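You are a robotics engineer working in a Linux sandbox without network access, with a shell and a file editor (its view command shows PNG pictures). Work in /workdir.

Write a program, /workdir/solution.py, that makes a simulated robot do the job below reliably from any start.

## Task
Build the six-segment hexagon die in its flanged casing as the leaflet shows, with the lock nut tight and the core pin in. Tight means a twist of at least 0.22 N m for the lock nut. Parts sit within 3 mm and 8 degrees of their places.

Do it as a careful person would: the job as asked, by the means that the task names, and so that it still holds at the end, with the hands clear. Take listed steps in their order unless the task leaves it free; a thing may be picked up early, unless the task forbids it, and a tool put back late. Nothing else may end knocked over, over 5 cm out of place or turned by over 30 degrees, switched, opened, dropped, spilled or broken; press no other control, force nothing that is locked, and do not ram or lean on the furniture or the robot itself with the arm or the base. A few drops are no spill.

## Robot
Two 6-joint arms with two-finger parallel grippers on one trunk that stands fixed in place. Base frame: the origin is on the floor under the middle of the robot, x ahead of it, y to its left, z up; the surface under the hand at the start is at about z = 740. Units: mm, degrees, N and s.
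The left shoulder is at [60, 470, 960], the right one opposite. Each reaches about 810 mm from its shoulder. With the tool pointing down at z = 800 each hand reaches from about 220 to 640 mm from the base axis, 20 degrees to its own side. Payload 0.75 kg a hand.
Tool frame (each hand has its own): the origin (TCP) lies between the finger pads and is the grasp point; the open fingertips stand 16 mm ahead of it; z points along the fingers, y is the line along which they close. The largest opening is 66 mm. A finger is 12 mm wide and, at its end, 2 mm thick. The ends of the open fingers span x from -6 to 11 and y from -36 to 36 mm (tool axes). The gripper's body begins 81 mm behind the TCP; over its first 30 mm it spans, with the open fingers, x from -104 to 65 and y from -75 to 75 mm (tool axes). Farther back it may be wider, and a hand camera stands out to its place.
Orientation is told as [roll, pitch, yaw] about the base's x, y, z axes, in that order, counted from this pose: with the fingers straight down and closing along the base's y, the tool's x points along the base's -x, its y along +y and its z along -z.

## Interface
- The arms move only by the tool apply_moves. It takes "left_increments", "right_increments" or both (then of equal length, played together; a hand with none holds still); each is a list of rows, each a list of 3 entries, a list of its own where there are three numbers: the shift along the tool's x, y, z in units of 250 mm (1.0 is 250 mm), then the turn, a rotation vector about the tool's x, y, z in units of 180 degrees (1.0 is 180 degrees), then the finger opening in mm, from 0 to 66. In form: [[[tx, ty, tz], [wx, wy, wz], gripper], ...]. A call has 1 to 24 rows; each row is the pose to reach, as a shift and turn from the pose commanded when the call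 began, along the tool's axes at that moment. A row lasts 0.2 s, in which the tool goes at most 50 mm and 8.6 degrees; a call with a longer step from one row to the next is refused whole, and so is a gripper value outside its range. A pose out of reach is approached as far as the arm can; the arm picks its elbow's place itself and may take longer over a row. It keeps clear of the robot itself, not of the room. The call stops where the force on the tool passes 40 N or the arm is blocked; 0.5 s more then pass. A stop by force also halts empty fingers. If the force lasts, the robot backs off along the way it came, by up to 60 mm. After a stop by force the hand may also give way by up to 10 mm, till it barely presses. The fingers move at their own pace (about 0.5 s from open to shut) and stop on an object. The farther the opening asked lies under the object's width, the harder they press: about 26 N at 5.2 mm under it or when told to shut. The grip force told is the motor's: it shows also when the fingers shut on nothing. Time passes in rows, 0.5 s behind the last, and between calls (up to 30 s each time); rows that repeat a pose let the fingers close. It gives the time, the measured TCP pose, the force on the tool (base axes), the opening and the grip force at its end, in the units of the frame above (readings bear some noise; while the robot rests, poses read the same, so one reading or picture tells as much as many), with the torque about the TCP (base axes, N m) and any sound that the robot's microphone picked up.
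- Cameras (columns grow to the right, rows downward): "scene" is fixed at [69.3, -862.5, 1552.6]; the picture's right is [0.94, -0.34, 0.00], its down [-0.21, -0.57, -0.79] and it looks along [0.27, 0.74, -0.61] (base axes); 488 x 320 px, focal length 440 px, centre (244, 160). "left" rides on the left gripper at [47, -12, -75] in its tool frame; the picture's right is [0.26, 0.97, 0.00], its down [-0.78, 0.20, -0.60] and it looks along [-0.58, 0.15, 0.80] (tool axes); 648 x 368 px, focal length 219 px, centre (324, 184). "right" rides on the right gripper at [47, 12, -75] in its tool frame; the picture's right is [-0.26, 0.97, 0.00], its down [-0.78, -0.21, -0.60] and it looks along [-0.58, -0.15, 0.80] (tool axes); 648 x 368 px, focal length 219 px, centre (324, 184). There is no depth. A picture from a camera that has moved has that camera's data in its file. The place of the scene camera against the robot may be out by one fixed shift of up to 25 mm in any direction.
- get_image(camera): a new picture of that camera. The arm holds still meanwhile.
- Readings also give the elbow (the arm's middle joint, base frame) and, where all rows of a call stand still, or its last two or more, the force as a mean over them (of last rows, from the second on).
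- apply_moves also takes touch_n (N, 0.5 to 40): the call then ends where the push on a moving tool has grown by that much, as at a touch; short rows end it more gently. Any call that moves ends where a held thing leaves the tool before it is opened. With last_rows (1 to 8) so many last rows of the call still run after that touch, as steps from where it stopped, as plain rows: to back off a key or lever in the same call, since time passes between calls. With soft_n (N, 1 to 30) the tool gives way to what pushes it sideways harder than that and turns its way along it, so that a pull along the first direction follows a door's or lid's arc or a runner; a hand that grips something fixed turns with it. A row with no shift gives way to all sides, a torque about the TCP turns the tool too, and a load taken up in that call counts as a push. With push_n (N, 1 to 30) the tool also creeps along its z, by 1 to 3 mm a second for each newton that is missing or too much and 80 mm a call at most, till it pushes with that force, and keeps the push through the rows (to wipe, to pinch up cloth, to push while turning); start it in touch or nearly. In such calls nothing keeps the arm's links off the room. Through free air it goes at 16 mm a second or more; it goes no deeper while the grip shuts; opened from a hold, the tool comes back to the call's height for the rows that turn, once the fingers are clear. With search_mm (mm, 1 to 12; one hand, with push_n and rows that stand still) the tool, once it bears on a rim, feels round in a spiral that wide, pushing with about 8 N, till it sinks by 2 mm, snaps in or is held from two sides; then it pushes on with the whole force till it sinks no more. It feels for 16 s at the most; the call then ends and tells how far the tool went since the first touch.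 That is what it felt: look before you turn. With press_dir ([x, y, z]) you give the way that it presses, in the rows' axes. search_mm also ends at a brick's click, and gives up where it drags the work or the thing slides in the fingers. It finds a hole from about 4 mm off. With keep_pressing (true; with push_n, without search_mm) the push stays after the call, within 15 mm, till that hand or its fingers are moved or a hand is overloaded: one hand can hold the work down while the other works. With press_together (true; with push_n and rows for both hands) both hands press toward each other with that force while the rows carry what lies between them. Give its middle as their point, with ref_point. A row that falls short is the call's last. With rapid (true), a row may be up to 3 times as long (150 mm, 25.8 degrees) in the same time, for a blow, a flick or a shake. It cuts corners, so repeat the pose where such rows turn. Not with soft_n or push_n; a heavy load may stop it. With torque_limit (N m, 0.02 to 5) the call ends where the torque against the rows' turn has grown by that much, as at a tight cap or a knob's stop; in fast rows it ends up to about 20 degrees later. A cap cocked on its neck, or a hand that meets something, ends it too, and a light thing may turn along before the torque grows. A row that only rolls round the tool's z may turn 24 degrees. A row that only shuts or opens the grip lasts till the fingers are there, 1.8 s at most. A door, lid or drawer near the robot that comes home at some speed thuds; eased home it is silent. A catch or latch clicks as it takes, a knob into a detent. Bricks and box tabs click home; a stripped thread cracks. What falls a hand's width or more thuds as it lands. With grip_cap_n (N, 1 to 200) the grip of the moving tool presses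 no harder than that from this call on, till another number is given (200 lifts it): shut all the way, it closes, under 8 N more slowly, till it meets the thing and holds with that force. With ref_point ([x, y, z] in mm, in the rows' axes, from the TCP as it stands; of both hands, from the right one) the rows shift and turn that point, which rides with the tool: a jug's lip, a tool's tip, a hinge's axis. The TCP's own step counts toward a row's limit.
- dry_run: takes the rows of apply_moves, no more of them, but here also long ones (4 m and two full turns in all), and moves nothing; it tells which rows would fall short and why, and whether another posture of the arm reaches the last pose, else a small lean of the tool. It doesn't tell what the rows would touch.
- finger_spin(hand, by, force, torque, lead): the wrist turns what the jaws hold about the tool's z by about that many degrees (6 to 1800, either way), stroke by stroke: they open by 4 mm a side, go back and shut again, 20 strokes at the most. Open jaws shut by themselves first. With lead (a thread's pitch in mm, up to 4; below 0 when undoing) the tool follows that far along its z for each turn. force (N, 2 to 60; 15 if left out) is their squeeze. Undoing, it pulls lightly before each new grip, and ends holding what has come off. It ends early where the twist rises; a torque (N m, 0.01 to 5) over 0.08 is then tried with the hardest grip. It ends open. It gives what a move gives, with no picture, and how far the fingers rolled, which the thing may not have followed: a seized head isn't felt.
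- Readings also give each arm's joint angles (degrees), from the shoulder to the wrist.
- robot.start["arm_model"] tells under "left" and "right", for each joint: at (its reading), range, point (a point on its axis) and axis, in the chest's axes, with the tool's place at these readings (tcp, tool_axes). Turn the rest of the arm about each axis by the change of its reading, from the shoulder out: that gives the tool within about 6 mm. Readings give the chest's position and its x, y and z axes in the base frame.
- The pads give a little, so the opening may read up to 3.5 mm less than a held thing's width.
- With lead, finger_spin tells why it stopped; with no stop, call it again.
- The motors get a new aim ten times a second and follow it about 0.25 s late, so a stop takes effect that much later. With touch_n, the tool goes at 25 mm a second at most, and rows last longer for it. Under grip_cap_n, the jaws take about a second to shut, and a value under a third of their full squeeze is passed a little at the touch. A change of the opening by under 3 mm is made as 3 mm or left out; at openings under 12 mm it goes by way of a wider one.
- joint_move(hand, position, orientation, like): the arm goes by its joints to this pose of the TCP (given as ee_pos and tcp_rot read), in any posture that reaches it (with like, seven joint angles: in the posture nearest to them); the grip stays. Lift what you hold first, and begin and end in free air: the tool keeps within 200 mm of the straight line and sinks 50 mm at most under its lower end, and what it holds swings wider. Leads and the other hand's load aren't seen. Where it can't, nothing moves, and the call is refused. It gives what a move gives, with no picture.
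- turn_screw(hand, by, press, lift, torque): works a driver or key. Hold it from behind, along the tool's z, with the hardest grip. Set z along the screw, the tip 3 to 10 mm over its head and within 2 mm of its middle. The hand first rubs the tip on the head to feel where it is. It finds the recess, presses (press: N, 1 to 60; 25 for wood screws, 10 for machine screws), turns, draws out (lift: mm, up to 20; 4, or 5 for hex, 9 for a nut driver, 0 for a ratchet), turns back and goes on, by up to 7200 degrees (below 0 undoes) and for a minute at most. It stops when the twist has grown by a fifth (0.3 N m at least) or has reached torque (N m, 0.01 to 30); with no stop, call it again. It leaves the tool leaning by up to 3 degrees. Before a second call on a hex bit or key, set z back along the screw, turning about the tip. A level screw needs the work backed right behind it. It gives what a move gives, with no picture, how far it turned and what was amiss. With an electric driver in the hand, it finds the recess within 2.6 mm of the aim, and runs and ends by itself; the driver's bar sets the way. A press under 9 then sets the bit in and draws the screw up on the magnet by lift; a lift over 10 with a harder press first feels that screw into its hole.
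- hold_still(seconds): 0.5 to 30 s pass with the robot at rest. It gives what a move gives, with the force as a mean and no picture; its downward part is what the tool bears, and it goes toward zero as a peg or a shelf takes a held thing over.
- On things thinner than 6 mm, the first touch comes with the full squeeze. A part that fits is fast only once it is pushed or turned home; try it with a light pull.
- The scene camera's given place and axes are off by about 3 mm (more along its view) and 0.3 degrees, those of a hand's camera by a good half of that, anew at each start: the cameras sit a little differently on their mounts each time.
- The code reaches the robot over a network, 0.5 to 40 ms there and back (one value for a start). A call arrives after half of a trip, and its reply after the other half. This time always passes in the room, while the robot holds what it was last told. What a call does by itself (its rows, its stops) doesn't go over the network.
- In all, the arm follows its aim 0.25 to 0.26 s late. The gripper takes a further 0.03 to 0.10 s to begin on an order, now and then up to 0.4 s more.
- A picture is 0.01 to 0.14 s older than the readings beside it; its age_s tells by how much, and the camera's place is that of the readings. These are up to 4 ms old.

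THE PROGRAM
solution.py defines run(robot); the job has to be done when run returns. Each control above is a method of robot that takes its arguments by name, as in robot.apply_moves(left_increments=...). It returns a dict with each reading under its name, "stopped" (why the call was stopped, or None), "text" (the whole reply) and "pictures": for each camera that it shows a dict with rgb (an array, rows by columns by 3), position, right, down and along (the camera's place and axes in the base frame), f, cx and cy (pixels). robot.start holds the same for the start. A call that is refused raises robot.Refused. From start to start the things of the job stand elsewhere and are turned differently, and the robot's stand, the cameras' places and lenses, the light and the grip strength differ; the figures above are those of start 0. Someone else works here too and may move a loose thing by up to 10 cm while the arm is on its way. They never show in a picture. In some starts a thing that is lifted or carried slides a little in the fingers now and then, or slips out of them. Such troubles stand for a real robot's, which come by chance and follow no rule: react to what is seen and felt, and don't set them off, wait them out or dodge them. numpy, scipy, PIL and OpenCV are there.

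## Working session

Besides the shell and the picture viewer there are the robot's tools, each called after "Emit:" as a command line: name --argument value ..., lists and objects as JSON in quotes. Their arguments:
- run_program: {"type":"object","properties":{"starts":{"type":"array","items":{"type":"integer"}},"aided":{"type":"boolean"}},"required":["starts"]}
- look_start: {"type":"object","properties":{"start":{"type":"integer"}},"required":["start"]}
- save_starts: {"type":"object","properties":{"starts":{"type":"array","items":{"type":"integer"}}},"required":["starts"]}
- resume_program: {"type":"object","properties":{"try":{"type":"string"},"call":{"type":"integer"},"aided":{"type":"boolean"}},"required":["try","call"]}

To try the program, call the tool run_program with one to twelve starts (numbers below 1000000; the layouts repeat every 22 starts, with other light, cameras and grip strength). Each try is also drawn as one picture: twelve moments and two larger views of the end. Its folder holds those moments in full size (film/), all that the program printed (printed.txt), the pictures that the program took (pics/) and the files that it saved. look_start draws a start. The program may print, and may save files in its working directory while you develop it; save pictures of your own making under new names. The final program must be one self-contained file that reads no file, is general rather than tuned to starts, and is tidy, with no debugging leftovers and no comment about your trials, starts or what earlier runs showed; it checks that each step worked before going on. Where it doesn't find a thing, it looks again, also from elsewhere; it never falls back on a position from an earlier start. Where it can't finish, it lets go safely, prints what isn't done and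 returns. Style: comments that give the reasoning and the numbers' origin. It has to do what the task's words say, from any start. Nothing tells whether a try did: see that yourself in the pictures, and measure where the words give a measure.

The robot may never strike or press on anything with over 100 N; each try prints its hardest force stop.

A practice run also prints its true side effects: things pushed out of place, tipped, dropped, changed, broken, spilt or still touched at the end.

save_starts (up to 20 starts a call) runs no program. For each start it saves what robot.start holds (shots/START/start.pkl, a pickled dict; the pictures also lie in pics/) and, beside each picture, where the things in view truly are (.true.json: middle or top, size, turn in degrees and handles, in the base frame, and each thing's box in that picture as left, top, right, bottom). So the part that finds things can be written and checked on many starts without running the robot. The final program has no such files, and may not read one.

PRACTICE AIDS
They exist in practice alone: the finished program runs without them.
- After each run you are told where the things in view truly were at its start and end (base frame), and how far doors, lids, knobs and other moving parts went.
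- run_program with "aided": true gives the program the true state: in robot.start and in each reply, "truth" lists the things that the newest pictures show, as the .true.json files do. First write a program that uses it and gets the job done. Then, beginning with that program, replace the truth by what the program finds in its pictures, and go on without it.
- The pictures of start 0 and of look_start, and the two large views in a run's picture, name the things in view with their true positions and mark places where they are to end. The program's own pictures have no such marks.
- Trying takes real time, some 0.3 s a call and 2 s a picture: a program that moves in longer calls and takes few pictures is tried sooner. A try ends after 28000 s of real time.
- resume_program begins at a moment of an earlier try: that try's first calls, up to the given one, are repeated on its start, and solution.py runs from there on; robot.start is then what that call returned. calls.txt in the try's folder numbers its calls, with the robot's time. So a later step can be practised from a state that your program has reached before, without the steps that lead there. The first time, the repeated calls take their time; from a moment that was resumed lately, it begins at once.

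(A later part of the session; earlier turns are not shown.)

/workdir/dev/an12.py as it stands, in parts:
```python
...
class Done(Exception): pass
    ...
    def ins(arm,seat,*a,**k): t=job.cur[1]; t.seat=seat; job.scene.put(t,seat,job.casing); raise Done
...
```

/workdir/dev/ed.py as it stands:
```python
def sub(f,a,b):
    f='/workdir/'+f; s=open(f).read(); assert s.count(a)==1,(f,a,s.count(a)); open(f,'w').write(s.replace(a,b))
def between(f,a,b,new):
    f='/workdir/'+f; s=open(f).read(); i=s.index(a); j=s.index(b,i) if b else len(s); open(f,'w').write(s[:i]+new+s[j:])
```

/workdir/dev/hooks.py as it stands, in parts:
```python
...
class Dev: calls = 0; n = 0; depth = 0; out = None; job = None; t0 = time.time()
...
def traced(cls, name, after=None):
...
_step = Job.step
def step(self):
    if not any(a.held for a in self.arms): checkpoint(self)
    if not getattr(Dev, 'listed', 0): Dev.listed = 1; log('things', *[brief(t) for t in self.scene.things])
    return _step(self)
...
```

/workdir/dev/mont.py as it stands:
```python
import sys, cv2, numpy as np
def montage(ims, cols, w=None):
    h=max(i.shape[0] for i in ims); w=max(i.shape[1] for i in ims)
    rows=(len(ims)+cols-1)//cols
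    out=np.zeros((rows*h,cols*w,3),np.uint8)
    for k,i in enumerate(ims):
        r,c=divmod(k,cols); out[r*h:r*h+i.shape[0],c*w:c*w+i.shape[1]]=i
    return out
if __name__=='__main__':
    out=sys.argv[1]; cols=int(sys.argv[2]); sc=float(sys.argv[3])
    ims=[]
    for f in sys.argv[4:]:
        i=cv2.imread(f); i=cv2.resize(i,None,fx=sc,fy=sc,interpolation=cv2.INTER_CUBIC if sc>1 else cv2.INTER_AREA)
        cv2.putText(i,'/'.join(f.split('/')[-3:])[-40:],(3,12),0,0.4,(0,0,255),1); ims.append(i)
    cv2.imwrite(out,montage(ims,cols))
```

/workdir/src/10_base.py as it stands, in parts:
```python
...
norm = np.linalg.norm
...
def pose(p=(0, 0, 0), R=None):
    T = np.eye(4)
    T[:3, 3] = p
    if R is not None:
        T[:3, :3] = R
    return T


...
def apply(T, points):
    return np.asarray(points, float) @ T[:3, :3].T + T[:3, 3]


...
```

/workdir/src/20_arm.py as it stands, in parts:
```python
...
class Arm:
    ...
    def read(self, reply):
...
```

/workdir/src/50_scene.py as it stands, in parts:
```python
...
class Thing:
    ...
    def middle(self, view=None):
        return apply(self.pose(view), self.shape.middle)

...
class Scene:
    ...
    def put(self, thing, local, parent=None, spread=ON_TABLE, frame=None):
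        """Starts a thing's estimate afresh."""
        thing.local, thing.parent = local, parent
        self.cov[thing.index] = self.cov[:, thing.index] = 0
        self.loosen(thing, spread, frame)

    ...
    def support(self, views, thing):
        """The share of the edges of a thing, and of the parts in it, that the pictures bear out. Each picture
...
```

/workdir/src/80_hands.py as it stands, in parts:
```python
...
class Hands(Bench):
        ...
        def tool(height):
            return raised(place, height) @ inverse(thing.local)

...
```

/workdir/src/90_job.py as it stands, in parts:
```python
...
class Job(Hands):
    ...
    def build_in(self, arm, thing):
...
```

```bash
cd /workdir && sed -n 250,500p src/90_job.py; cat dev/hooks.py dev/build.sh dev/lg.sh
```

```text
    def feel(self, arm, seat):
        """Presses on a segment's seat with the shut fingers, and tells how far what is in it stands proud.
        A segment that is wedged drops home when it is rubbed."""
        def tool(height):
            return self.over_seat(arm, seat @ pose([1, 0, 0]), DIE_TOP + height)

        if norm(arm.miss(tool(20))[:3]) > 15:
            self.travel(arm, tool(25))
            self.sight(arm)
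        arm.fingers(0)
        arm.move(tool(10), 40, free=False)
        arm.settle(tool(10), 1.5, 2)
        for _ in range(3):
            arm.move(tool(-5), 20, free=False)
            proud = -arm.miss(tool(0))[2]
            if proud < 1.8:
                break
            self.sink(arm, tool(0), 6)
        arm.move(tool(20), 40, free=False)
        return proud

    def check_segment(self, arm, thing):
        """A segment that stays wedged is drawn out again, to be put in anew."""
        proud = self.feel(arm, thing.seat)
        if proud < -2.7:
            self.forget(thing)
            raise Trouble("the segment is not in its seat")
        if proud > 4:
            T = self.over_seat(arm, thing.seat, DIE_TOP + max(proud - 7, .5))
            self.scene.put(thing, raised(thing.seat, proud), self.casing, SEATED)
            arm.fingers(22)
            arm.move(T, 20, free=False)
            arm.fingers(0)
            self.attach(arm, thing, Grip(inverse(thing.pose()) @ T, 12, 0))
            arm.width = HOLDS["segment"][1] - 1.3
            arm.move(raised(T, 36 - proud), 20, free=False)
            raise Trouble("the segment was wedged")

    def shows_in_seat(self, arm, thing, least):
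        arm.fingers(max(arm.grip, 45))
        return self.scene.support([self.sight(arm)], thing) > least

    def build(self, kind):
        """Takes up a part of this kind to build it in, or else brings one to where that can be done from."""
        seats = np.array([self.casing.pose() @ seat for seat in self.seats(kind)])
        things = sorted(self.loose(kind), key=lambda t: (not lies(t.local), norm(t.middle() - self.casing.middle())))
        plan = self.best_plan(things, dict.fromkeys(self.builders(), (seats, np.zeros(len(seats)))), "build")
        if plan is None:
            return self.shift(things)
        thing, arm, grip, place = plan
        seat = inverse(self.casing.pose()) @ place
        self.pick(arm, thing, grip)
        thing.seat = raised(seat, (THREAD_START - SEATS["nut"]) * (kind == "nut"))
        self.build_in(arm, thing)

    def build_in(self, arm, thing):
        *heights, play = WAY_IN[thing.kind]
        self.insert(arm, thing.seat, *heights)
        self.let_go(arm, play)
        if thing.kind == "segment":
            self.check_segment(arm, thing)
        elif not self.shows_in_seat(arm, thing, THERE):
            self.forget(thing)
            raise Trouble("the %s is not in its seat" % thing.kind)

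    def fell_in(self, kind, near):
        """Whether a part that was lost over the casing has dropped into its place."""
        if kind != self.to_do()[0] or norm((near - self.casing.middle())[:2]) > 45:
            return False
        arm, seats = self.builders()[0], self.seats(kind, anywhere=True)
        seats.sort(key=lambda seat: norm(apply(self.casing.pose(), seat[:3, 3]) - near))
        for seat in seats[:3 if kind == "segment" else 1]:
            if kind == "segment" and self.feel(arm, seat) < -2.7:
                continue
            thing = self.scene.add(Thing(kind, seat, self.casing))
            thing.seat = raised(seat, (THREAD_START - SEATS["nut"]) * (kind == "nut"))
            if kind == "segment":
                self.check_segment(arm, thing)
                return True
            self.travel(arm, pose(self.casing.local[:3, 3] + 105 * UP, tool_axes(0)))
            if self.shows_in_seat(arm, thing, SURE):
                return True
            self.scene.things.remove(thing)
        return False

    # -- the lock nut

    def grip_nut(self, arm, nut, roll):
        """Takes the nut on the wrist's axis, with the wrist at this angle."""
        def tool():
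            T = self.casing.pose() @ pose((nut.seat[2, 3] + HOLDS["nut"][3] + PAD[2]) * UP, DOWN)
            return T @ pose(R=about(2, roll - arm.readings(T)[0][5]))

        arm.fingers(66)
        if norm(arm.miss(tool())[:3]) > 6:
            self.travel(arm, raised(tool(), 24))
            self.sight(arm)
            arm.settle(raised(tool(), 24), 1.5)
        arm.move(tool(), 60, free=False)
        arm.settle(tool(), .8, 4)
        arm.fingers(0)
        if abs(arm.opening + 1 - HOLDS["nut"][1]) > 3:
            raise Trouble("the fingers did not get round the nut")

    def leave_nut(self, arm, nut, turned):
        """Lets go without turning back. The casing has gone with the hand, and may have turned."""
        self.scene.put(self.casing, pose((arm.true_pose()[:3, 3] - nut.middle()) * [1, 1, 0]) @ self.casing.local)
        arm.fingers(66)
        arm.resync()
        nut.seat = pose(np.clip(nut.seat[2, 3] - PITCH * turned / 360, SEATS["nut"], THREAD_START) * UP)
        self.sight(arm, 40)

    def screw(self):
        """Runs the nut down stroke by stroke till the torque rises, then tightens it."""
        nut = self.built("nut")[0]
        arm = min(self.builders(), key=lambda arm: arm not in self.busy)
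        for _ in range(9):              # it takes five
            self.grip_nut(arm, nut, -114)
            torque = arm.roll(228, 12, push_n=6, torque_limit=.15)
            stiff = torque is None or torque > .25
            self.idle += [torque] * (not stiff)
            self.leave_nut(arm, nut, arm.q[5] + 114)
            if stiff and nut.local[2, 3] < SEATS["nut"] + 1.5:
                return self.tighten(arm, nut)
            if stiff:                   # a cocked nut is backed off, to take the thread anew
                self.grip_nut(arm, nut, 114)
                arm.roll(-228, 12, push_n=4)
                self.leave_nut(arm, nut, -228)
        raise Trouble("the nut does not go down")

    def tighten(self, arm, nut):
        """Only the table's friction holds the casing: 0.19 N m, and 0.011 more for each newton of push.
        But the push also eats into the pads' hold, so it is raised step by step till the twist suffices.
        No stop on torque is used here, since the wrist swings back after one and loosens the nut."""
        twists = [0, 0]
        self.grip_nut(arm, nut, -60)
        held_at = arm.true_pose()[2, 3]
        for push in (7, 8, 9, 10, 10, 11, 12):
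            if held_at - arm.true_pose()[2, 3] > 5:         # the pads have slid down the nut
                self.leave_nut(arm, nut, 0)
                self.grip_nut(arm, nut, -60)
            torque = arm.roll(8 if twists[-1] > .15 else 16, 2, push_n=push)
            twists.append((torque or 0) - np.median(self.idle))
            self.twist = max(self.twist, np.mean(twists[-2:]))      # one reading is only good to 0.03
            if self.twist > TWIST:
                break
        self.leave_nut(arm, nut, 0)
        if self.twist < LEAST_TWIST:
            raise Trouble("the nut is not tight")

    # -- the whole

    def seek(self, kind, near=None):
        """Looks for a part: first round where it was, then all over the bench from ever new viewpoints."""
        if near is not None and (self.search(kind, self.look_at(near, 190, (0, 55, -55)), near[:2] - 140, near[:2] + 140)
                                 or self.fell_in(kind, near)):
            return
        for shift in (0, 25, -15):
            if self.search(kind, self.survey(shift), *BENCH):
                return
        raise Trouble("can't find the " + kind)

    def free_hand(self, arm):
        """Puts a part that is still held on the table, in any way that the present grip allows."""
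        thing = arm.held
        arm.move(self.over(arm, arm.true_pose(), self.tops(thing.middle(), thing.middle(), 30)), 40, free=False)
        self.fit_held(self.look(arm))
        places, costs = self.stations(arm, thing)
        costs = costs + self.ease(arm, places @ inverse(thing.local))
        for k in np.argsort(costs)[:np.isfinite(costs).sum()]:
            if self.clearance(places[k] @ inverse(thing.local), min(round(arm.width) + 18, 66), thing) > 8:
                return self.set_down(arm, places[k])
        raise Trouble("no place to put the %s down" % thing.kind)

    def check_hands(self):
        """After a trouble: notes a part that has left the fingers, and opens fingers that hold nothing."""
        for arm in self.arms:
            if arm.held and arm.opening < arm.width - 3:
                self.forget(arm.held)
                arm.held = None
            if arm.grip < 10 and not arm.held:
                arm.fingers(min(arm.opening + 16, 66))
                arm.resync()
        return next((arm for arm in self.arms if arm.held), None)

    def step(self, troubles):
        """Does what comes next. Each step starts from what is known then, so any may be tried again."""
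        holder, step = self.check_hands(), self.to_do()[0]
        if holder and (holder.held.seat is None or troubles > 2 or self.lost and holder.held.kind == "nut"):
            self.free_hand(holder)
        elif self.lost:
            self.seek(*self.lost.pop())
        elif holder:
            self.build_in(holder, holder.held)
        elif "casing" in self.missing():
            self.seek("casing")
        elif step == "tight nut":
            self.screw()
        elif not self.loose(step):
            self.seek(step)
        elif step != "pin" and self.strain(self.builders()[0], self.casing.middle(), 70) > LIMIT + 10 * (step != "ejector"):
            self.place_casing()
        else:
            self.build(step)

    def leave(self):
        """Puts down what is still held, and takes the hands away."""
        for action in [self.free_hand] * 2 + [self.park] * 2:
            for arm in list(self.busy):
                try:
                    if self.check_hands() is arm or action == self.park:
                        action(arm)
                except Trouble as trouble:
                    print("Trouble:", trouble)

    def run(self):
        troubles = in_a_row = 0
        for _ in range(90):             # a job without troubles takes 12 to 22 steps
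            if not self.to_do() or in_a_row > 5 or troubles > MOST_TROUBLES:
                break
            try:
                self.step(in_a_row) if self.leaflet is not None else self.get_bearings()
                in_a_row = 0
            except Trouble as trouble:
                troubles, in_a_row = troubles + 1, in_a_row + 1
                print("Trouble:", trouble)
        self.leave()
        print("Not done: " + ", ".join(self.to_do()) if self.to_do() else
              "The die is built; the nut bore %.2f N m." % self.twist)


def run(robot):
    Job(robot).run()


# ======================= dev hooks
import pickle, os, time, traceback, functools
np.set_printoptions(precision=1, suppress=True, linewidth=200, floatmode='fixed')
class Dev: calls = 0; n = 0; depth = 0; out = None; job = None; t0 = time.time()
def log(*a):
    a = [x if isinstance(x, str) else str(x) for x in a]
    print('%4d %4.0fs' % (Dev.calls, Dev.clock), ' ' * Dev.depth, *a, file=Dev.out, flush=True)
Dev.clock = 0; Dev.truth = None
class Spy:
    def __init__(s, r): s.r = r; s.start = r.start; s.Refused = r.Refused
    def __getattr__(s, k):
        f = getattr(s.r, k)
        def g(**kw):
            Dev.calls += 1
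            rep = f(**kw)
            Dev.clock = rep.get('clock', Dev.clock); Dev.truth = rep.get('truth')
            if rep.get('stopped') and 'left the tool' in rep['stopped']: log('SLIP at', *[(a.true_pose()[:3, 3], a.held.kind) for a in Dev.job.arms if a.held], rep['left_ee_pos'], rep['right_ee_pos'])
            if rep.get('stopped') or k in ('finger_spin',) or any(w in rep['text'] for w in ('thud', 'click', 'crack', 'short by', 'sound')): log('!!', k, ' | '.join(l for l in rep['text'].split('\n') if not l.startswith(('left_', 'right_', 'chest', 'clock')))[:500])
            return rep
        return g
def brief(x):
    if isinstance(x, Arm): return x.name
    if isinstance(x, Thing): return '%s@%s' % (x.kind, x.middle())
    if isinstance(x, Grip): return 'grip(lean %d w %.0f)' % (np.degrees(np.arccos(np.clip(-x.tool[2, 2], -1, 1))) + .5, x.width)
    if isinstance(x, np.ndarray) and x.shape == (4, 4): return '%s y%.0f' % (x[:3, 3], heading(x[:3, 0]))
    if isinstance(x, (tuple, list)): return '(' + ','.join(brief(y) for y in x[:3]) + ')'
    if isinstance(x, View): return 'v%d' % x.no
    if callable(x) or isinstance(x, dict): return ""
    if isinstance(x, float): return '%.2f' % x
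    return str(x)
def traced(cls, name, after=None):
    f = getattr(cls, name)
    @functools.wraps(f)
    def g(self, *a, **k):
        log('>', name, *[brief(x) for x in a]); Dev.depth += 1
        try: r = f(self, *a, **k)
        except Trouble as e: log('TROUBLE', e); raise
        finally: Dev.depth -= 1
        if r is not None or after: log('<', name, brief(r), after(self, *a) if after else '')
        return r
    setattr(cls, name, g)
_look = Bench.look
def look(self, arm):
    v = _look(self, arm); Dev.n += 1; v.no = Dev.n; return v
Bench.look = look
_adjust = Scene.adjust
def adjust(self, views, things, *a, **kw):
    before = [(t.local.copy()) for t in things]; tool = [v.tool.copy() for v in views]
    _adjust(self, views, things, *a, **kw)
    if len(views) > 3 and len(things) < 3: return
    msg = ' '.join('%s %.2f d%.1f' % (t.kind[:3] + ('*' if isinstance(t.parent, Arm) else ''), self.support(views, t), norm(apply(t.local, t.shape.hull) - apply(b, t.shape.hull), axis=1).max()) for t, b in zip(things, before) if self.support(views, t) > 0 or t.parent)
    log('adj v%d' % views[-1].no, 'tool', pose_step(inverse(tool[-1]) @ views[-1].tool), msg)
    if len(views) <= 3:
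        for v in views:
            if v.arm.held: log('   held', pose_step(pose(-PAD) @ v.arm.held.local @ pose(R=np.diag([1, -1, -1]))), 'open %.1f' % v.opening)
            if getattr(Dev, 'truth', None) and (v.arm.held or any(isinstance(t.parent, Thing) for t in things)):
                tr = Dev.truth['things'] if isinstance(Dev.truth, dict) else Dev.truth
                c = [t for t in tr if t['name'] == 'flanged casing']
                if c:
                    off = self.of_kind('casing')[0].middle() - c[0]['centre']; msg = ''
                    for t in things:
                        if t.parent is not None and t.kind != 'casing':
                            k = [u for u in tr if u['name'].endswith(t.kind)]
                            if k: u = min(k, key=lambda u: norm(u['centre'] + off - t.middle(v))); msg += ' %s z%d t%d%s' % (t.kind[:3], u['centre'][2], u['tilt'], (t.middle(v) - off - u['centre']))
                    log('   truth', msg)
            pickle.dump(dict(rgb=v.rgb, f=v.f, c=v.centre, T=v.T, tool=v.tool, opening=v.opening, mount=v.arm.mount, things=[(t.kind, t.pose(v), type(t.parent).__name__) for t in self.things]), open('v%03d.pkl' % v.no, 'wb'))
Scene.adjust = adjust
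_move = Arm.move
def move(self, T, speed=200., free=True):
    d = norm(self.miss(T)[:3]); _move(self, T, speed, free)
    if speed < 100: log('mv %.0f%s miss' % (d, '' if free else ' c'), self.miss(T), 'F', np.array(self.reply[self.name + '_wrist_force']))
Arm.move = move
_fingers = Arm.fingers
def fingers(self, o):
    _fingers(self, o); log('fingers %.0f -> %.1f' % (o, self.opening), self.reply[self.name + '_grasp_force'])
Arm.fingers = fingers
for n in 'survey inspect seek confirm forget find_casing'.split(): traced(Bench, n)
for n in 'pick set_down'.split(): traced(Hands, n)
for n in 'place_casing shift build insert let_go screw press tighten grip_nut free_hand'.split(): traced(Job, n)
traced(Job, 'sink', lambda s, arm, T, *a: arm.miss(T))
_survey = Bench.survey
def survey(self, shift=0):
    views = _survey(self, shift)
    if self.mat is None:
        pickle.dump((self.robot.start, [(v.arm.name, '', dict(rgb=v.rgb, f=v.f, cx=v.centre[0] + .5, cy=v.centre[1] + .5), v.q, v.opening) for v in views]), open('survey.pkl', 'wb'))
    return views
Bench.survey = survey
def tr(name):
    t = Dev.truth['things'] if isinstance(Dev.truth, dict) else Dev.truth
    return [(*map(int, u['centre']), int(u['yaw']), u['tilt']) for u in t or [] if u['name'].endswith(name)]
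def checkpoint(job):
    for a in job.arms: a.robot = None; a.reply = {k: v for k, v in a.reply.items() if k != 'pictures'}
    r = job.robot; job.robot = None; sh = [t.shape for t in job.scene.things]
    state = dict(arms=[{k: v for k, v in a.__dict__.items() if k != 'held'} for a in job.arms], cov=job.scene.cov, busy=[a.name for a in job.busy], n=Dev.n, calls=Dev.calls,
                 things=[(t.kind, t.local, t.index, t.parent is not None, t.seat) for t in job.scene.things], rest={k: v for k, v in job.__dict__.items() if k not in ('arms', 'scene', 'busy', 'robot', 'get_bearings')})
    pickle.dump(state, open('cp%d.pkl' % Dev.calls, 'wb')); log('CHECKPOINT', Dev.calls, 'slack', *['%.2f' % x for a in job.arms for x in a.slack])
    job.robot = r
    for a in job.arms: a.robot = r
def restore(robot, path):
    st = pickle.load(open(os.path.join('/workdir', path), 'rb')); job = Job.__new__(Job); job.__dict__.update(st['rest']); job.robot = robot; job.arms = []
    for d in st['arms']:
        a = Arm.__new__(Arm); a.__dict__.update(d); a.robot = robot; a.held = None; job.arms.append(a)
    job.scene = Scene(job.arms); job.scene.cov = st['cov']; job.busy = {a for a in job.arms if a.name in st['busy']}
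    job.__dict__.setdefault('lost', [])
    for k, l, i, p, *seat in st['things']:
        t = Thing(k, l, p); t.index = i; job.scene.things.append(t)
        if p and not seat:
            R = about(2, round(heading(l[:3, 0]) / 60) * 60); seat = [pose(SEATS[k] * UP + R[:, 0] * SEGMENT_SEAT * (k == 'segment'), R)]
        t.seat = seat[0] if seat else None
    for t in job.scene.things: t.parent = job.casing if t.parent else None
    Dev.n = st['n']; Dev.calls = st['calls']
    return job
_build = Job.build
_step = Job.step
def step(self):
    if not any(a.held for a in self.arms): checkpoint(self)
    if not getattr(Dev, 'listed', 0): Dev.listed = 1; log('things', *[brief(t) for t in self.scene.things])
    return _step(self)
Job.step = step
_roll = Arm.roll
def roll(self, by, rate, **k):
    r = _roll(self, by, rate, **k); log('roll', by, k, '->', r, 'F', np.array(self.reply[self.name + '_wrist_force']), 'z %.1f q %.0f' % (self.true_pose()[2, 3] - TABLE, self.q[5])); return r
Arm.roll = roll
_leave = Job.leave_nut
def leave(self, arm, nut, turned):
    _leave(self, arm, nut, turned); log('nut at %.1f' % nut.seat[2, 3], *([tr('lock nut'), tr('casing')] if Dev.truth else []))
Job.leave_nut = leave
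def run(robot):
    Dev.out = open('log.txt', 'w'); robot = Spy(robot)
    try:
        if RESUME and robot.start['clock'] > 1: job = restore(robot, min(RESUME.split(','), key=lambda p: abs(max(a['reply']['clock'] for a in pickle.load(open('/workdir/' + p, 'rb'))['arms']) - robot.start['clock']))); job.get_bearings = lambda: None
        else: job = Job(robot)
        Dev.job = job
        (EXTRA or Job.run)(job)
    except Exception as e:
        log(traceback.format_exc()); print('EXC', repr(e))
    print('calls', Dev.calls, 'real %.0f' % (time.time() - Dev.t0))
RESUME = None; EXTRA = None
#!/bin/bash
# build.sh [checkpoint] [extra file]
cd /workdir; cat src/*.py dev/hooks.py > solution.py
[ -n "$1" ] && [ "$1" != - ] && echo "RESUME='$1'" >> solution.py
[ -n "$2" ] && cat $2 >> solution.py
python3 -m py_compile solution.py
#!/bin/bash
# lg.sh RUN [from call] [to call] [grep -v pattern]: compact log
f=$(ls -d /workdir/runs/$1*|head -1)/log.txt
awk -v a=${2:-0} -v b=${3:-99999} '($1+0>=a && $1+0<=b) || $1!~/^[0-9]+$/' $f | grep -v -E -e "${4:-confirm|fingers|mv [0-9]* miss|CHECKP}" -e '^ *[~^]+ *$' | sed -e 's/  */ /g' -e 's/\[ /[/g' -e 's/^ \([0-9]*\) [0-9]*s/\1/' | cut -c1-${W:-160}
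```

```bash
cd /workdir && cat dev/an12.py dev/an13.py dev/lib.py dev/ov.py dev/ed.py
```

```text
# offline: play the whole plan for each layout with nominal arms
exec(open('/workdir/dev/lib.py').read())
class Done(Exception): pass
def sim(s, mod=None):
    st=pickle.load(open(f'/workdir/shots/{s}/start.pkl','rb'))
    class R: start=st
    job=Job(R); tr=truth(s); out=[]
    seen=set()
    for k,c,yaw,tilt in tr:
        if k in SHAPES and not (k=='nut' and c[1]>330) :
            if k=='nut' and 'nut' in seen: continue
            seen.add(k)
            T=standing(c[0],c[1],yaw)
            if k=='pin': T=raised(T,6)
            if k=='ejector' and tilt: T=T@LYING[k][0]
            job.scene.add(Thing(k,T))
    if not job.scene.of_kind('block'):
        T=job.scene.of_kind('pin')[0].local; job.scene.add(Thing('block',raised(T,-6)@pose([-21,0,0])))
    for k in WANTED: WANTED[k]=len(job.scene.of_kind(k))
    ys=np.array([t.middle()[1] for t in job.scene.things]); y0=np.median(ys)
    job.mat=ConvexHull(np.array([[215,y0-330],[215,y0+330],[680,y0-330],[680,y0+330]])).equations; job.leaflet=standing(690,y0,0)
    def pick(arm,thing,grip): job.cur=(arm,thing,grip); job.busy={arm}; T=thing.pose()@grip.tool; out.append('%s:%s%d'%(arm.name[0],thing.kind[:3],np.degrees(np.arccos(-T[2,2]))+.5))
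    def sd(arm,place): job.scene.put(job.cur[1],resting(job.cur[1].kind,place)); out[-1]+='>(%d,%d%s)'%(*place[:2,3],' L%d'%np.degrees(np.arccos(np.clip(place[2,0],-1,1))) if lies(place) else '')
    def ins(arm,seat,*a,**k): t=job.cur[1]; t.seat=seat; job.scene.put(t,seat,job.casing); raise Done
    def grasp(arm,thing,grip): raise Done
    def screw(): job.twist=1
    job.pick=pick; job.set_down=sd; job.insert=ins; job.screw=screw; job.grasp=grasp
    plan=job.plan
    def plan2(thing,places,b):
        r=plan(thing,places,b)
        if thing.kind=='casing' and r: out.append('%s:SLIDE%d>(%d,%d)'%(r[1].name[0],np.degrees(np.arccos(-r[2].tool[2,2]))+.5,*r[3][:2,3])); job.scene.put(thing,r[3])
        return r
    job.plan=plan2
    if mod: mod(job)
    t=time.time()
    for i in range(30):
        if not job.to_do(): break
        try: job.step()
        except Done: pass
        except Trouble as e: out.append('TROUBLE '+str(e)); break
    print(s,len(out),'%.0fs'%(time.time()-t),' '.join(out))
if __name__=='__main__':
    for s in map(int,sys.argv[1:]): sim(s)
# offline: get_bearings on stored surveys; close looks are not available
exec(open('/workdir/dev/lib.py').read())
import re
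def fulltruth(s):
    tr=[t for t in truth(s) if t[0] in SHAPES]
    return tr
def bear(s,verbose=True):
    R,arms,views=survey(s); job=Job(R); job.arms=arms; job.scene=Scene(arms); tr=fulltruth(s)
    for a in arms: a.resync=lambda:None
    job.park=lambda a:None; job.survey=lambda shift=0:views; looks=[]
    def look_at(p,d,sides): looks.append(p); return []
    job.look_at=look_at; t0=time.time(); msgs=[]
    insp=job.inspect
    def inspect(v,thing):
        n=len(looks); insp(v,thing); m=thing.middle(); near=min(tr,key=lambda t:norm(t[1]-m))
        ok=near[0]==thing.kind and norm(near[1]-m)<22
        msgs.append('%s%s%s%.2f%s'%(thing.kind[:3],'L'*lies(thing.local),'+' if ok else '!(%d,%d)'%tuple(m[:2]),job.scene.support(v,thing),'c'*(len(looks)>n)))
        if ok and thing not in job.scene.things and len(looks)>n: job.scene.things.append(thing); job.mirages.pop()
    job.inspect=inspect; stock=job.take_stock
    def take_stock(*a): msgs.append('first %d %.0fs [%s] |'%(len(job.scene.things),time.time()-t0,' '.join('%s%.2f'%(t.kind[0],job.scene.support(views,t)) for t in job.scene.things))); stock(*a)
    job.take_stock=take_stock
    job.get_bearings()
    bad=[(t.kind,t.middle().round().tolist()) for t in job.scene.things if not any(k==t.kind and norm(c-t.middle())<22 for k,c,_,_ in tr)]
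    sup=[job.scene.support(views,t) for t in job.scene.things]
    print(s,'%.0fs'%(time.time()-t0),' '.join(msgs),'MISSING %s'%job.missing() if job.missing() else '','UNKNOWN %s'%bad if bad else '','sup %.2f %.2f'%(min(sup),np.median(sup)),'leaf (%d,%d) %d'%(*job.leaflet[:2,3],heading(job.leaflet[:3,0])),flush=True)
    return job,views,tr
if __name__=='__main__':
    for s in map(int,sys.argv[1:]): bear(s)
import sys,pickle,json,glob,time; sys.path.insert(0,'/workdir/dev')
for _f in sorted(glob.glob('/workdir/src/*.py')): exec(compile(open(_f).read(),_f,'exec'))
from mont import montage
np.set_printoptions(precision=2,suppress=True,linewidth=220,floatmode='fixed',sign=' ')
NAMES={'flanged casing':'casing','hex ejector':'ejector','carbide segment':'segment','clamp ring':'ring','lock nut':'nut','core pin':'pin','pin block':'block'}
def truth(s):
    out={}
    for f in glob.glob(f'/workdir/shots/{s%22}/pics/*.true.json'):
        for t in json.load(open(f))['things']: out[(t['name'],*t['centre'])]=t
    return [(NAMES.get(t['name'],t['name']),np.array(t['centre']),t['yaw'],t['tilt']) for t in out.values()]
def survey(s):
    st,LOG=pickle.load(open(glob.glob(f'/workdir/runs/*_start{s}/survey.pkl')[0],'rb'))
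    class R: start=st
    arms={n:Arm(R,n) for n in ('left','right')}; views=[]
    for n,tag,pic,q,o in LOG:
        arms[n].q=q; arms[n].opening=o; views.append(View(arms[n],pic))
    return R,list(arms.values()),views
def ortho(v,im=None,box=(150,800,-550,600),sc=1.5,z=740):
    X,Y=np.meshgrid(np.arange(box[1],box[0],-sc),np.arange(box[3],box[2],-sc),indexing='ij'); P=np.stack([X,Y,X*0+z],-1)
    return (v.rgb[:,:,::-1] if im is None else im)[v.spot(P)],v.sees(P)
import types
def loadview(f):
    d=pickle.load(open(f,'rb')); v=View.__new__(View); v.f=d['f']; v.centre=d['c']; v.T=d['T']; v.tool=d['tool']; v.opening=d['opening']; v.arm=types.SimpleNamespace(mount=d['mount']); v.take(d['rgb']); v.cover(); v.things=d['things']; return v
# ov.py RUN zoom half v1 v2 ... : overlays of fitted edges, centred on the things near the tool
exec(open('/workdir/dev/lib.py').read())
run=glob.glob('/workdir/runs/%s*'%sys.argv[1])[0]; z=float(sys.argv[2]); ims=[]
box=[int(x) for x in sys.argv[3].split(',')]; plain=False
for n in sys.argv[4:]:
    plain=n.endswith('p'); n=int(n.rstrip('p'))
    d=pickle.load(open('%s/v%03d.pkl'%(run,n),'rb')); im=d['rgb'][box[1]:box[3],box[0]:box[2],::-1]
    im=(255*(im/255.)**.7).astype(np.uint8); im=cv2.resize(im,None,fx=z,fy=z,interpolation=cv2.INTER_CUBIC)
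    for k,T,par in d['things']*(not plain):
        C=inverse(d['T'])@T; p,_=SHAPES[k].edges(inverse(C)[:3,3]); p=apply(C,p)
        for k2,T2,_ in d['things']:
            if T2 is not T and norm(T2[:3,3]-T[:3,3])<100 and len(p): B=inverse(T2)@d['T']; p=p[~SHAPES[k2].hides(apply(B,p),B[:3,3])]
        p=p[p[:,2]>20]; px=((p[:,:2]/p[:,2:]*d['f']+d['c'])-box[:2]+.5)*z-.5
        for u in px:
            if abs(u).max()<5000: cv2.circle(im,(int(round(u[0])),int(round(u[1]))),1 if z>3 else 0,{'Arm':(0,0,255),'Thing':(255,0,255)}.get(par,(255,80,0)),-1)
    cv2.putText(im,str(n),(3,14),0,.5,(0,255,255),1); ims.append(im)
cv2.imwrite('/workdir/v/a.png',montage(ims,max(1,min(len(ims),1500//ims[0].shape[1]))))
def sub(f,a,b):
    f='/workdir/'+f; s=open(f).read(); assert s.count(a)==1,(f,a,s.count(a)); open(f,'w').write(s.replace(a,b))
def between(f,a,b,new):
    f='/workdir/'+f; s=open(f).read(); i=s.index(a); j=s.index(b,i) if b else len(s); open(f,'w').write(s[:i]+new+s[j:])
```

```bash
cd /workdir && python3 - <<'E'
exec(open('dev/ed.py').read())
f='dev/hooks.py'
sub(f,"for n in 'survey inspect seek confirm forget find_casing'.split(): traced(Bench, n)","for n in 'survey inspect search confirm forget find_casing'.split(): traced(Bench, n)")
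sub(f,"for n in 'pick set_down'.split(): traced(Hands, n)","for n in 'pick set_down slide'.split(): traced(Hands, n)")
sub(f,"for n in 'place_casing shift build insert let_go screw press tighten grip_nut free_hand'.split(): traced(Job, n)","for n in 'place_casing shift build insert let_go screw feel tighten grip_nut free_hand seek fell_in drag shows_in_seat'.split(): traced(Job, n)")
sub(f,"def step(self):","def step(self, troubles):")
sub(f,"    return _step(self)","    return _step(self, troubles)")
sub(f,"    job.__dict__.setdefault('lost', [])","    job.__dict__.setdefault('lost', []); job.__dict__.setdefault('idle', [.07]); job.__dict__.setdefault('twist', 0); job.__dict__.setdefault('mirages', [])")
sub(f,"            rep = f(**kw)\n","            t = time.time(); rep = f(**kw); Dev.wait[k] = Dev.wait.get(k, 0) + time.time() - t; Dev.cnt[k] = Dev.cnt.get(k, 0) + 1\n")
sub(f,"Dev.clock = 0;","Dev.wait = {}; Dev.cnt = {}; Dev.clock = 0;")
sub(f,"    print('calls', Dev.calls, 'real %.0f' % (time.time() - Dev.t0))","    print('calls', Dev.calls, 'real %.0f cpu %.0f' % (time.time() - Dev.t0, time.process_time()), {k[:5]: (Dev.cnt[k], int(v)) for k, v in Dev.wait.items()})")
sub(f,"""    msg = ' '.join('%s %.2f d%.1f' % (t.kind[:3] + ('*' if isinstance(t.parent, Arm) else ''), self.support(views, t), norm(apply(t.local, t.shape.hull) - apply(b, t.shape.hull), axis=1).max()) for t, b in zip(things, before) if self.support(views, t) > 0 or t.parent)""",
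"""    sup = [self.support(views, t) if len(views) < 4 and (isinstance(t.parent, Arm) or t.parent is None and norm(t.middle() - views[-1].tool[:3, 3]) < 110) else 0 for t in things]
    msg = ' '.join('%s %.2f d%.1f' % (t.kind[:3] + ('*' if isinstance(t.parent, Arm) else ''), s, norm(apply(t.local, t.shape.hull) - apply(b, t.shape.hull), axis=1).max()) for t, b, s in zip(things, before, sup) if s > 0)""")
f='dev/an12.py'
between(f,"    def ins(arm","    if mod","""    def build_in(arm,t): job.scene.put(t,t.seat,job.casing)
    def screw(): job.twist=1
    def slide(arm,thing,grip,place): out.append('%s:SLIDE%s%d>(%d,%d)'%(arm.name[0],thing.kind[:3],np.degrees(np.arccos(-(thing.pose()@grip.tool)[2,2]))+.5,*place[:2,3])); job.scene.put(thing,place); job.busy={arm}
    job.pick=pick; job.set_down=sd; job.build_in=build_in; job.screw=screw; job.slide=slide
""")
sub(f,"job.step()","job.step(0)")
E
python3 -c "import threadpoolctl" ; nproc; python3 -c "import numpy; numpy.show_config()" | grep -i -E "blas|thread" | head; env | grep -i -E "omp|blas"
export OMP_NUM_THREADS=1; (timeout 500 python3 dev/an12.py 0 1 2 3 4 5 6 7 8 9 10 2>&1 | cut -c1-330 | tail -30) > /tmp/a.txt & (timeout 500 python3 dev/an12.py 11 12 13 14 15 16 17 18 19 20 21 2>&1 | cut -c1-330 | tail -30) > /tmp/b.txt; wait; cat /tmp/a.txt /tmp/b.txt
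```

```text
2
    "blas": {
      "name": "scipy-openblas",
      "openblas configuration": "OpenBLAS 0.3.30  USE64BITINT DYNAMIC_ARCH NO_AFFINITY Haswell MAX_THREADS=64",
      "pc file directory": "/project/.openblas"
      "name": "scipy-openblas",
      "openblas configuration": "OpenBLAS 0.3.30  USE64BITINT DYNAMIC_ARCH NO_AFFINITY Haswell MAX_THREADS=64",
0 16 1s l:eje20>(276,-32) r:eje0 r:seg0 r:seg0 l:seg10>(336,-8) r:seg0 l:seg30>(336,-8) r:seg0 l:seg0>(324,4) r:seg0 l:seg0>(324,4) r:seg0 l:rin0>(300,16) r:rin0 r:nut0 r:pin10
1 16 1s r:eje0 r:seg0 l:seg0>(324,4) r:seg0 l:seg0>(324,4) r:seg0 l:seg0>(288,16) r:seg0 l:seg0>(324,4) r:seg0 r:seg30>(552,-296) r:seg0 r:rin0 r:nut10>(408,-56) r:nut0 r:pin0
2 16 1s l:SLIDEcas15>(479,123) r:eje0>(336,4) l:eje0 l:seg0 l:seg0 l:seg0 l:seg0 r:seg10>(336,4) l:seg0 r:rin20>(336,4) l:rin0 r:nut0>(336,4) l:nut0 r:pin45>(305,12 L176) l:pin5>(279,76 L176) l:pin30
3 14 1s r:eje0>(312,16) l:eje0 l:seg0 l:seg0 l:seg0 l:seg0 l:seg5 l:seg20>(444,172) l:seg0 l:rin10 l:nut0 r:pin45>(305,12 L176) l:pin5>(279,76 L176) l:pin30
4 16 1s l:eje0 l:seg0 l:seg10 l:seg10 l:seg25>(504,160) l:seg0 r:seg15>(336,4) l:seg0 r:seg5>(336,4) l:seg0 l:rin0 r:nut0>(288,-20) l:nut0 r:pin45>(294,12 L176) l:pin5>(279,208 L176) l:pin30
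5 16 1s l:SLIDEcas0>(496,158) r:eje50>(324,4) l:eje0 l:seg0 l:seg0 l:seg0 l:seg0 l:seg0 l:seg10 l:rin35>(396,52) l:rin0 r:nut0>(312,-8) l:nut0 r:pin45>(305,12 L176) l:pin5>(279,76 L176) l:pin30
6 19 3s l:SLIDEcas25>(458,110) r:eje10>(285,56 L180) l:eje40>(288,64) l:eje0 l:seg0 l:seg0 l:seg10 l:seg10 l:seg50>(372,28) l:seg0 r:seg0>(288,-20) l:seg0 r:rin0>(336,4) l:rin0 r:nut0>(288,-20) l:nut0 r:pin30>(274,1 L176) l:pin5>(305,108 L176) l:pin30
7 15 1s r:eje20 r:seg0 r:seg25>(468,-236) r:seg0 r:seg35>(384,-80) r:seg0 l:seg25>(312,-8) r:seg0 l:seg40>(312,-8) r:seg0 l:seg0>(300,16) r:seg0 r:rin5 r:nut0 r:pin0
8 15 2s l:SLIDEcas15>(453,109) r:eje0>(276,40) l:eje0 l:seg0 l:seg0 l:seg0 l:seg0 l:seg5 r:seg0>(336,4) l:seg0 l:rin5 r:nut0>(312,-8) l:nut0 r:pin30>(274,1 L3) l:pin0
9 16 2s l:eje60>(528,196) l:eje0 l:seg0 l:seg0 l:seg0 l:seg10 r:seg0>(276,-32) l:seg0 r:seg0>(276,-32) l:seg0 r:rin0>(264,-32) l:rin0 l:nut35>(432,76) l:nut0 r:pin30>(233,-32 L3) l:pin0
10 29 3s r:eje40>(336,4) l:eje0 l:seg0 l:seg0 l:seg5 l:seg5 l:seg35>(360,16) l:seg0 l:seg25>(528,196) l:seg0 l:rin0 r:nut5>(336,4) l:nut0 r:pin45>(305,12 L176) l:pin5>(269,87 L176) l:pin0>(267,112 L176) l:pin0>(267,76 L176) l:pin0>(267,112 L176) l:pin0>(267,76 L176) l:pin0>(267,112 L176) l:pin0>(267,76 L176) l:pin0>(267,112 L176
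11 14 1s l:eje0 l:seg0 l:seg0 l:seg0 l:seg0 r:seg0>(312,-8) l:seg0 r:seg20>(312,-8) l:seg0 r:rin0>(288,-20) l:rin0 r:nut0>(288,-20) l:nut0 l:pin55
12 29 4s l:SLIDEcas0>(446,104) r:eje0>(312,-8) l:eje0 l:seg0 l:seg10 r:seg20>(336,4) l:seg0 r:seg35>(336,4) l:seg0 r:seg0>(336,4) l:seg0 r:seg30>(336,4) l:seg0 r:rin0>(312,-8) l:rin0 r:nut0>(312,-8) l:nut0 r:pin30>(274,1 L176) l:pin5>(279,76 L176) l:pin0>(267,100 L176) l:pin0>(279,76 L176) l:pin0>(267,100 L176) l:pin0>(279,76 L1
13 13 1s r:eje10 r:seg0 r:seg0 r:seg0 r:seg10 l:seg0>(336,-8) r:seg0 l:seg0>(300,16) r:seg0 r:rin0 r:nut20>(492,-140) r:nut0 r:pin0
14 17 1s l:eje20>(288,-32) r:eje0 l:seg10>(288,-32) r:seg0 l:seg0>(288,-32) r:seg0 l:seg0>(288,-32) r:seg0 l:seg0>(288,-32) r:seg0 l:seg25>(288,-32) r:seg5 l:seg0>(288,-32) r:seg0 r:rin5 r:nut0 r:pin35
15 12 1s r:eje0>(312,16) l:eje0 l:seg0 l:seg0 l:seg0 l:seg0 l:seg0 l:seg5 l:rin0 r:nut0>(312,-8) l:nut0 l:pin35
16 14 1s l:eje20 l:seg0 l:seg0 l:seg0 l:seg0 l:seg20>(552,244) l:seg0 r:seg0>(336,4) l:seg0 r:rin0>(288,-20) l:rin0 l:nut35>(444,88) l:nut0 l:pin35
17 15 1s l:SLIDEcas5>(531,212) r:eje25>(288,-20) l:eje0 l:seg0 l:seg0 l:seg0 l:seg0 r:seg10>(336,4) l:seg0 r:seg0>(312,-8) l:seg0 l:rin0 l:nut20>(468,112) l:nut0 l:pin40
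18 12 0s l:eje15 l:seg0 l:seg0 l:seg0 l:seg0 l:seg0 l:seg0 l:rin25>(480,124) l:rin0 l:nut10>(408,52) l:nut0 l:pin45
19 16 1s r:eje5 r:seg10 r:seg20>(348,-20) r:seg0 l:seg5>(336,-8) r:seg0 l:seg25>(336,-8) r:seg0 r:seg20>(504,-320) r:seg0 l:seg0>(300,16) r:seg0 l:rin0>(324,4) r:rin0 r:nut0 r:pin0
20 13 0s r:eje0 r:seg0 r:seg0 r:seg0 r:seg5 l:seg0>(336,-8) r:seg0 l:seg0>(300,16) r:seg0 r:rin10 r:nut30>(444,-92) r:nut0 r:pin0
21 16 1s r:eje0 l:seg0>(276,-20) r:seg0 l:seg15>(288,-44) r:seg0 l:seg0>(276,-20) r:seg0 l:seg0>(276,-20) r:seg0 l:seg0>(276,-20) r:seg0 l:seg0>(276,-20) r:seg0 r:rin0 r:nut0 r:pin10Traceback (most recent call last):
  File "<string>", line 1, in <module>
    import threadpoolctl
ModuleNotFoundError: No module named 'threadpoolctl'
numpy/__config__.py:155: UserWarning: Install `pyyaml` for better output
  warnings.warn("Install `pyyaml` for better output", stacklevel=1)
```

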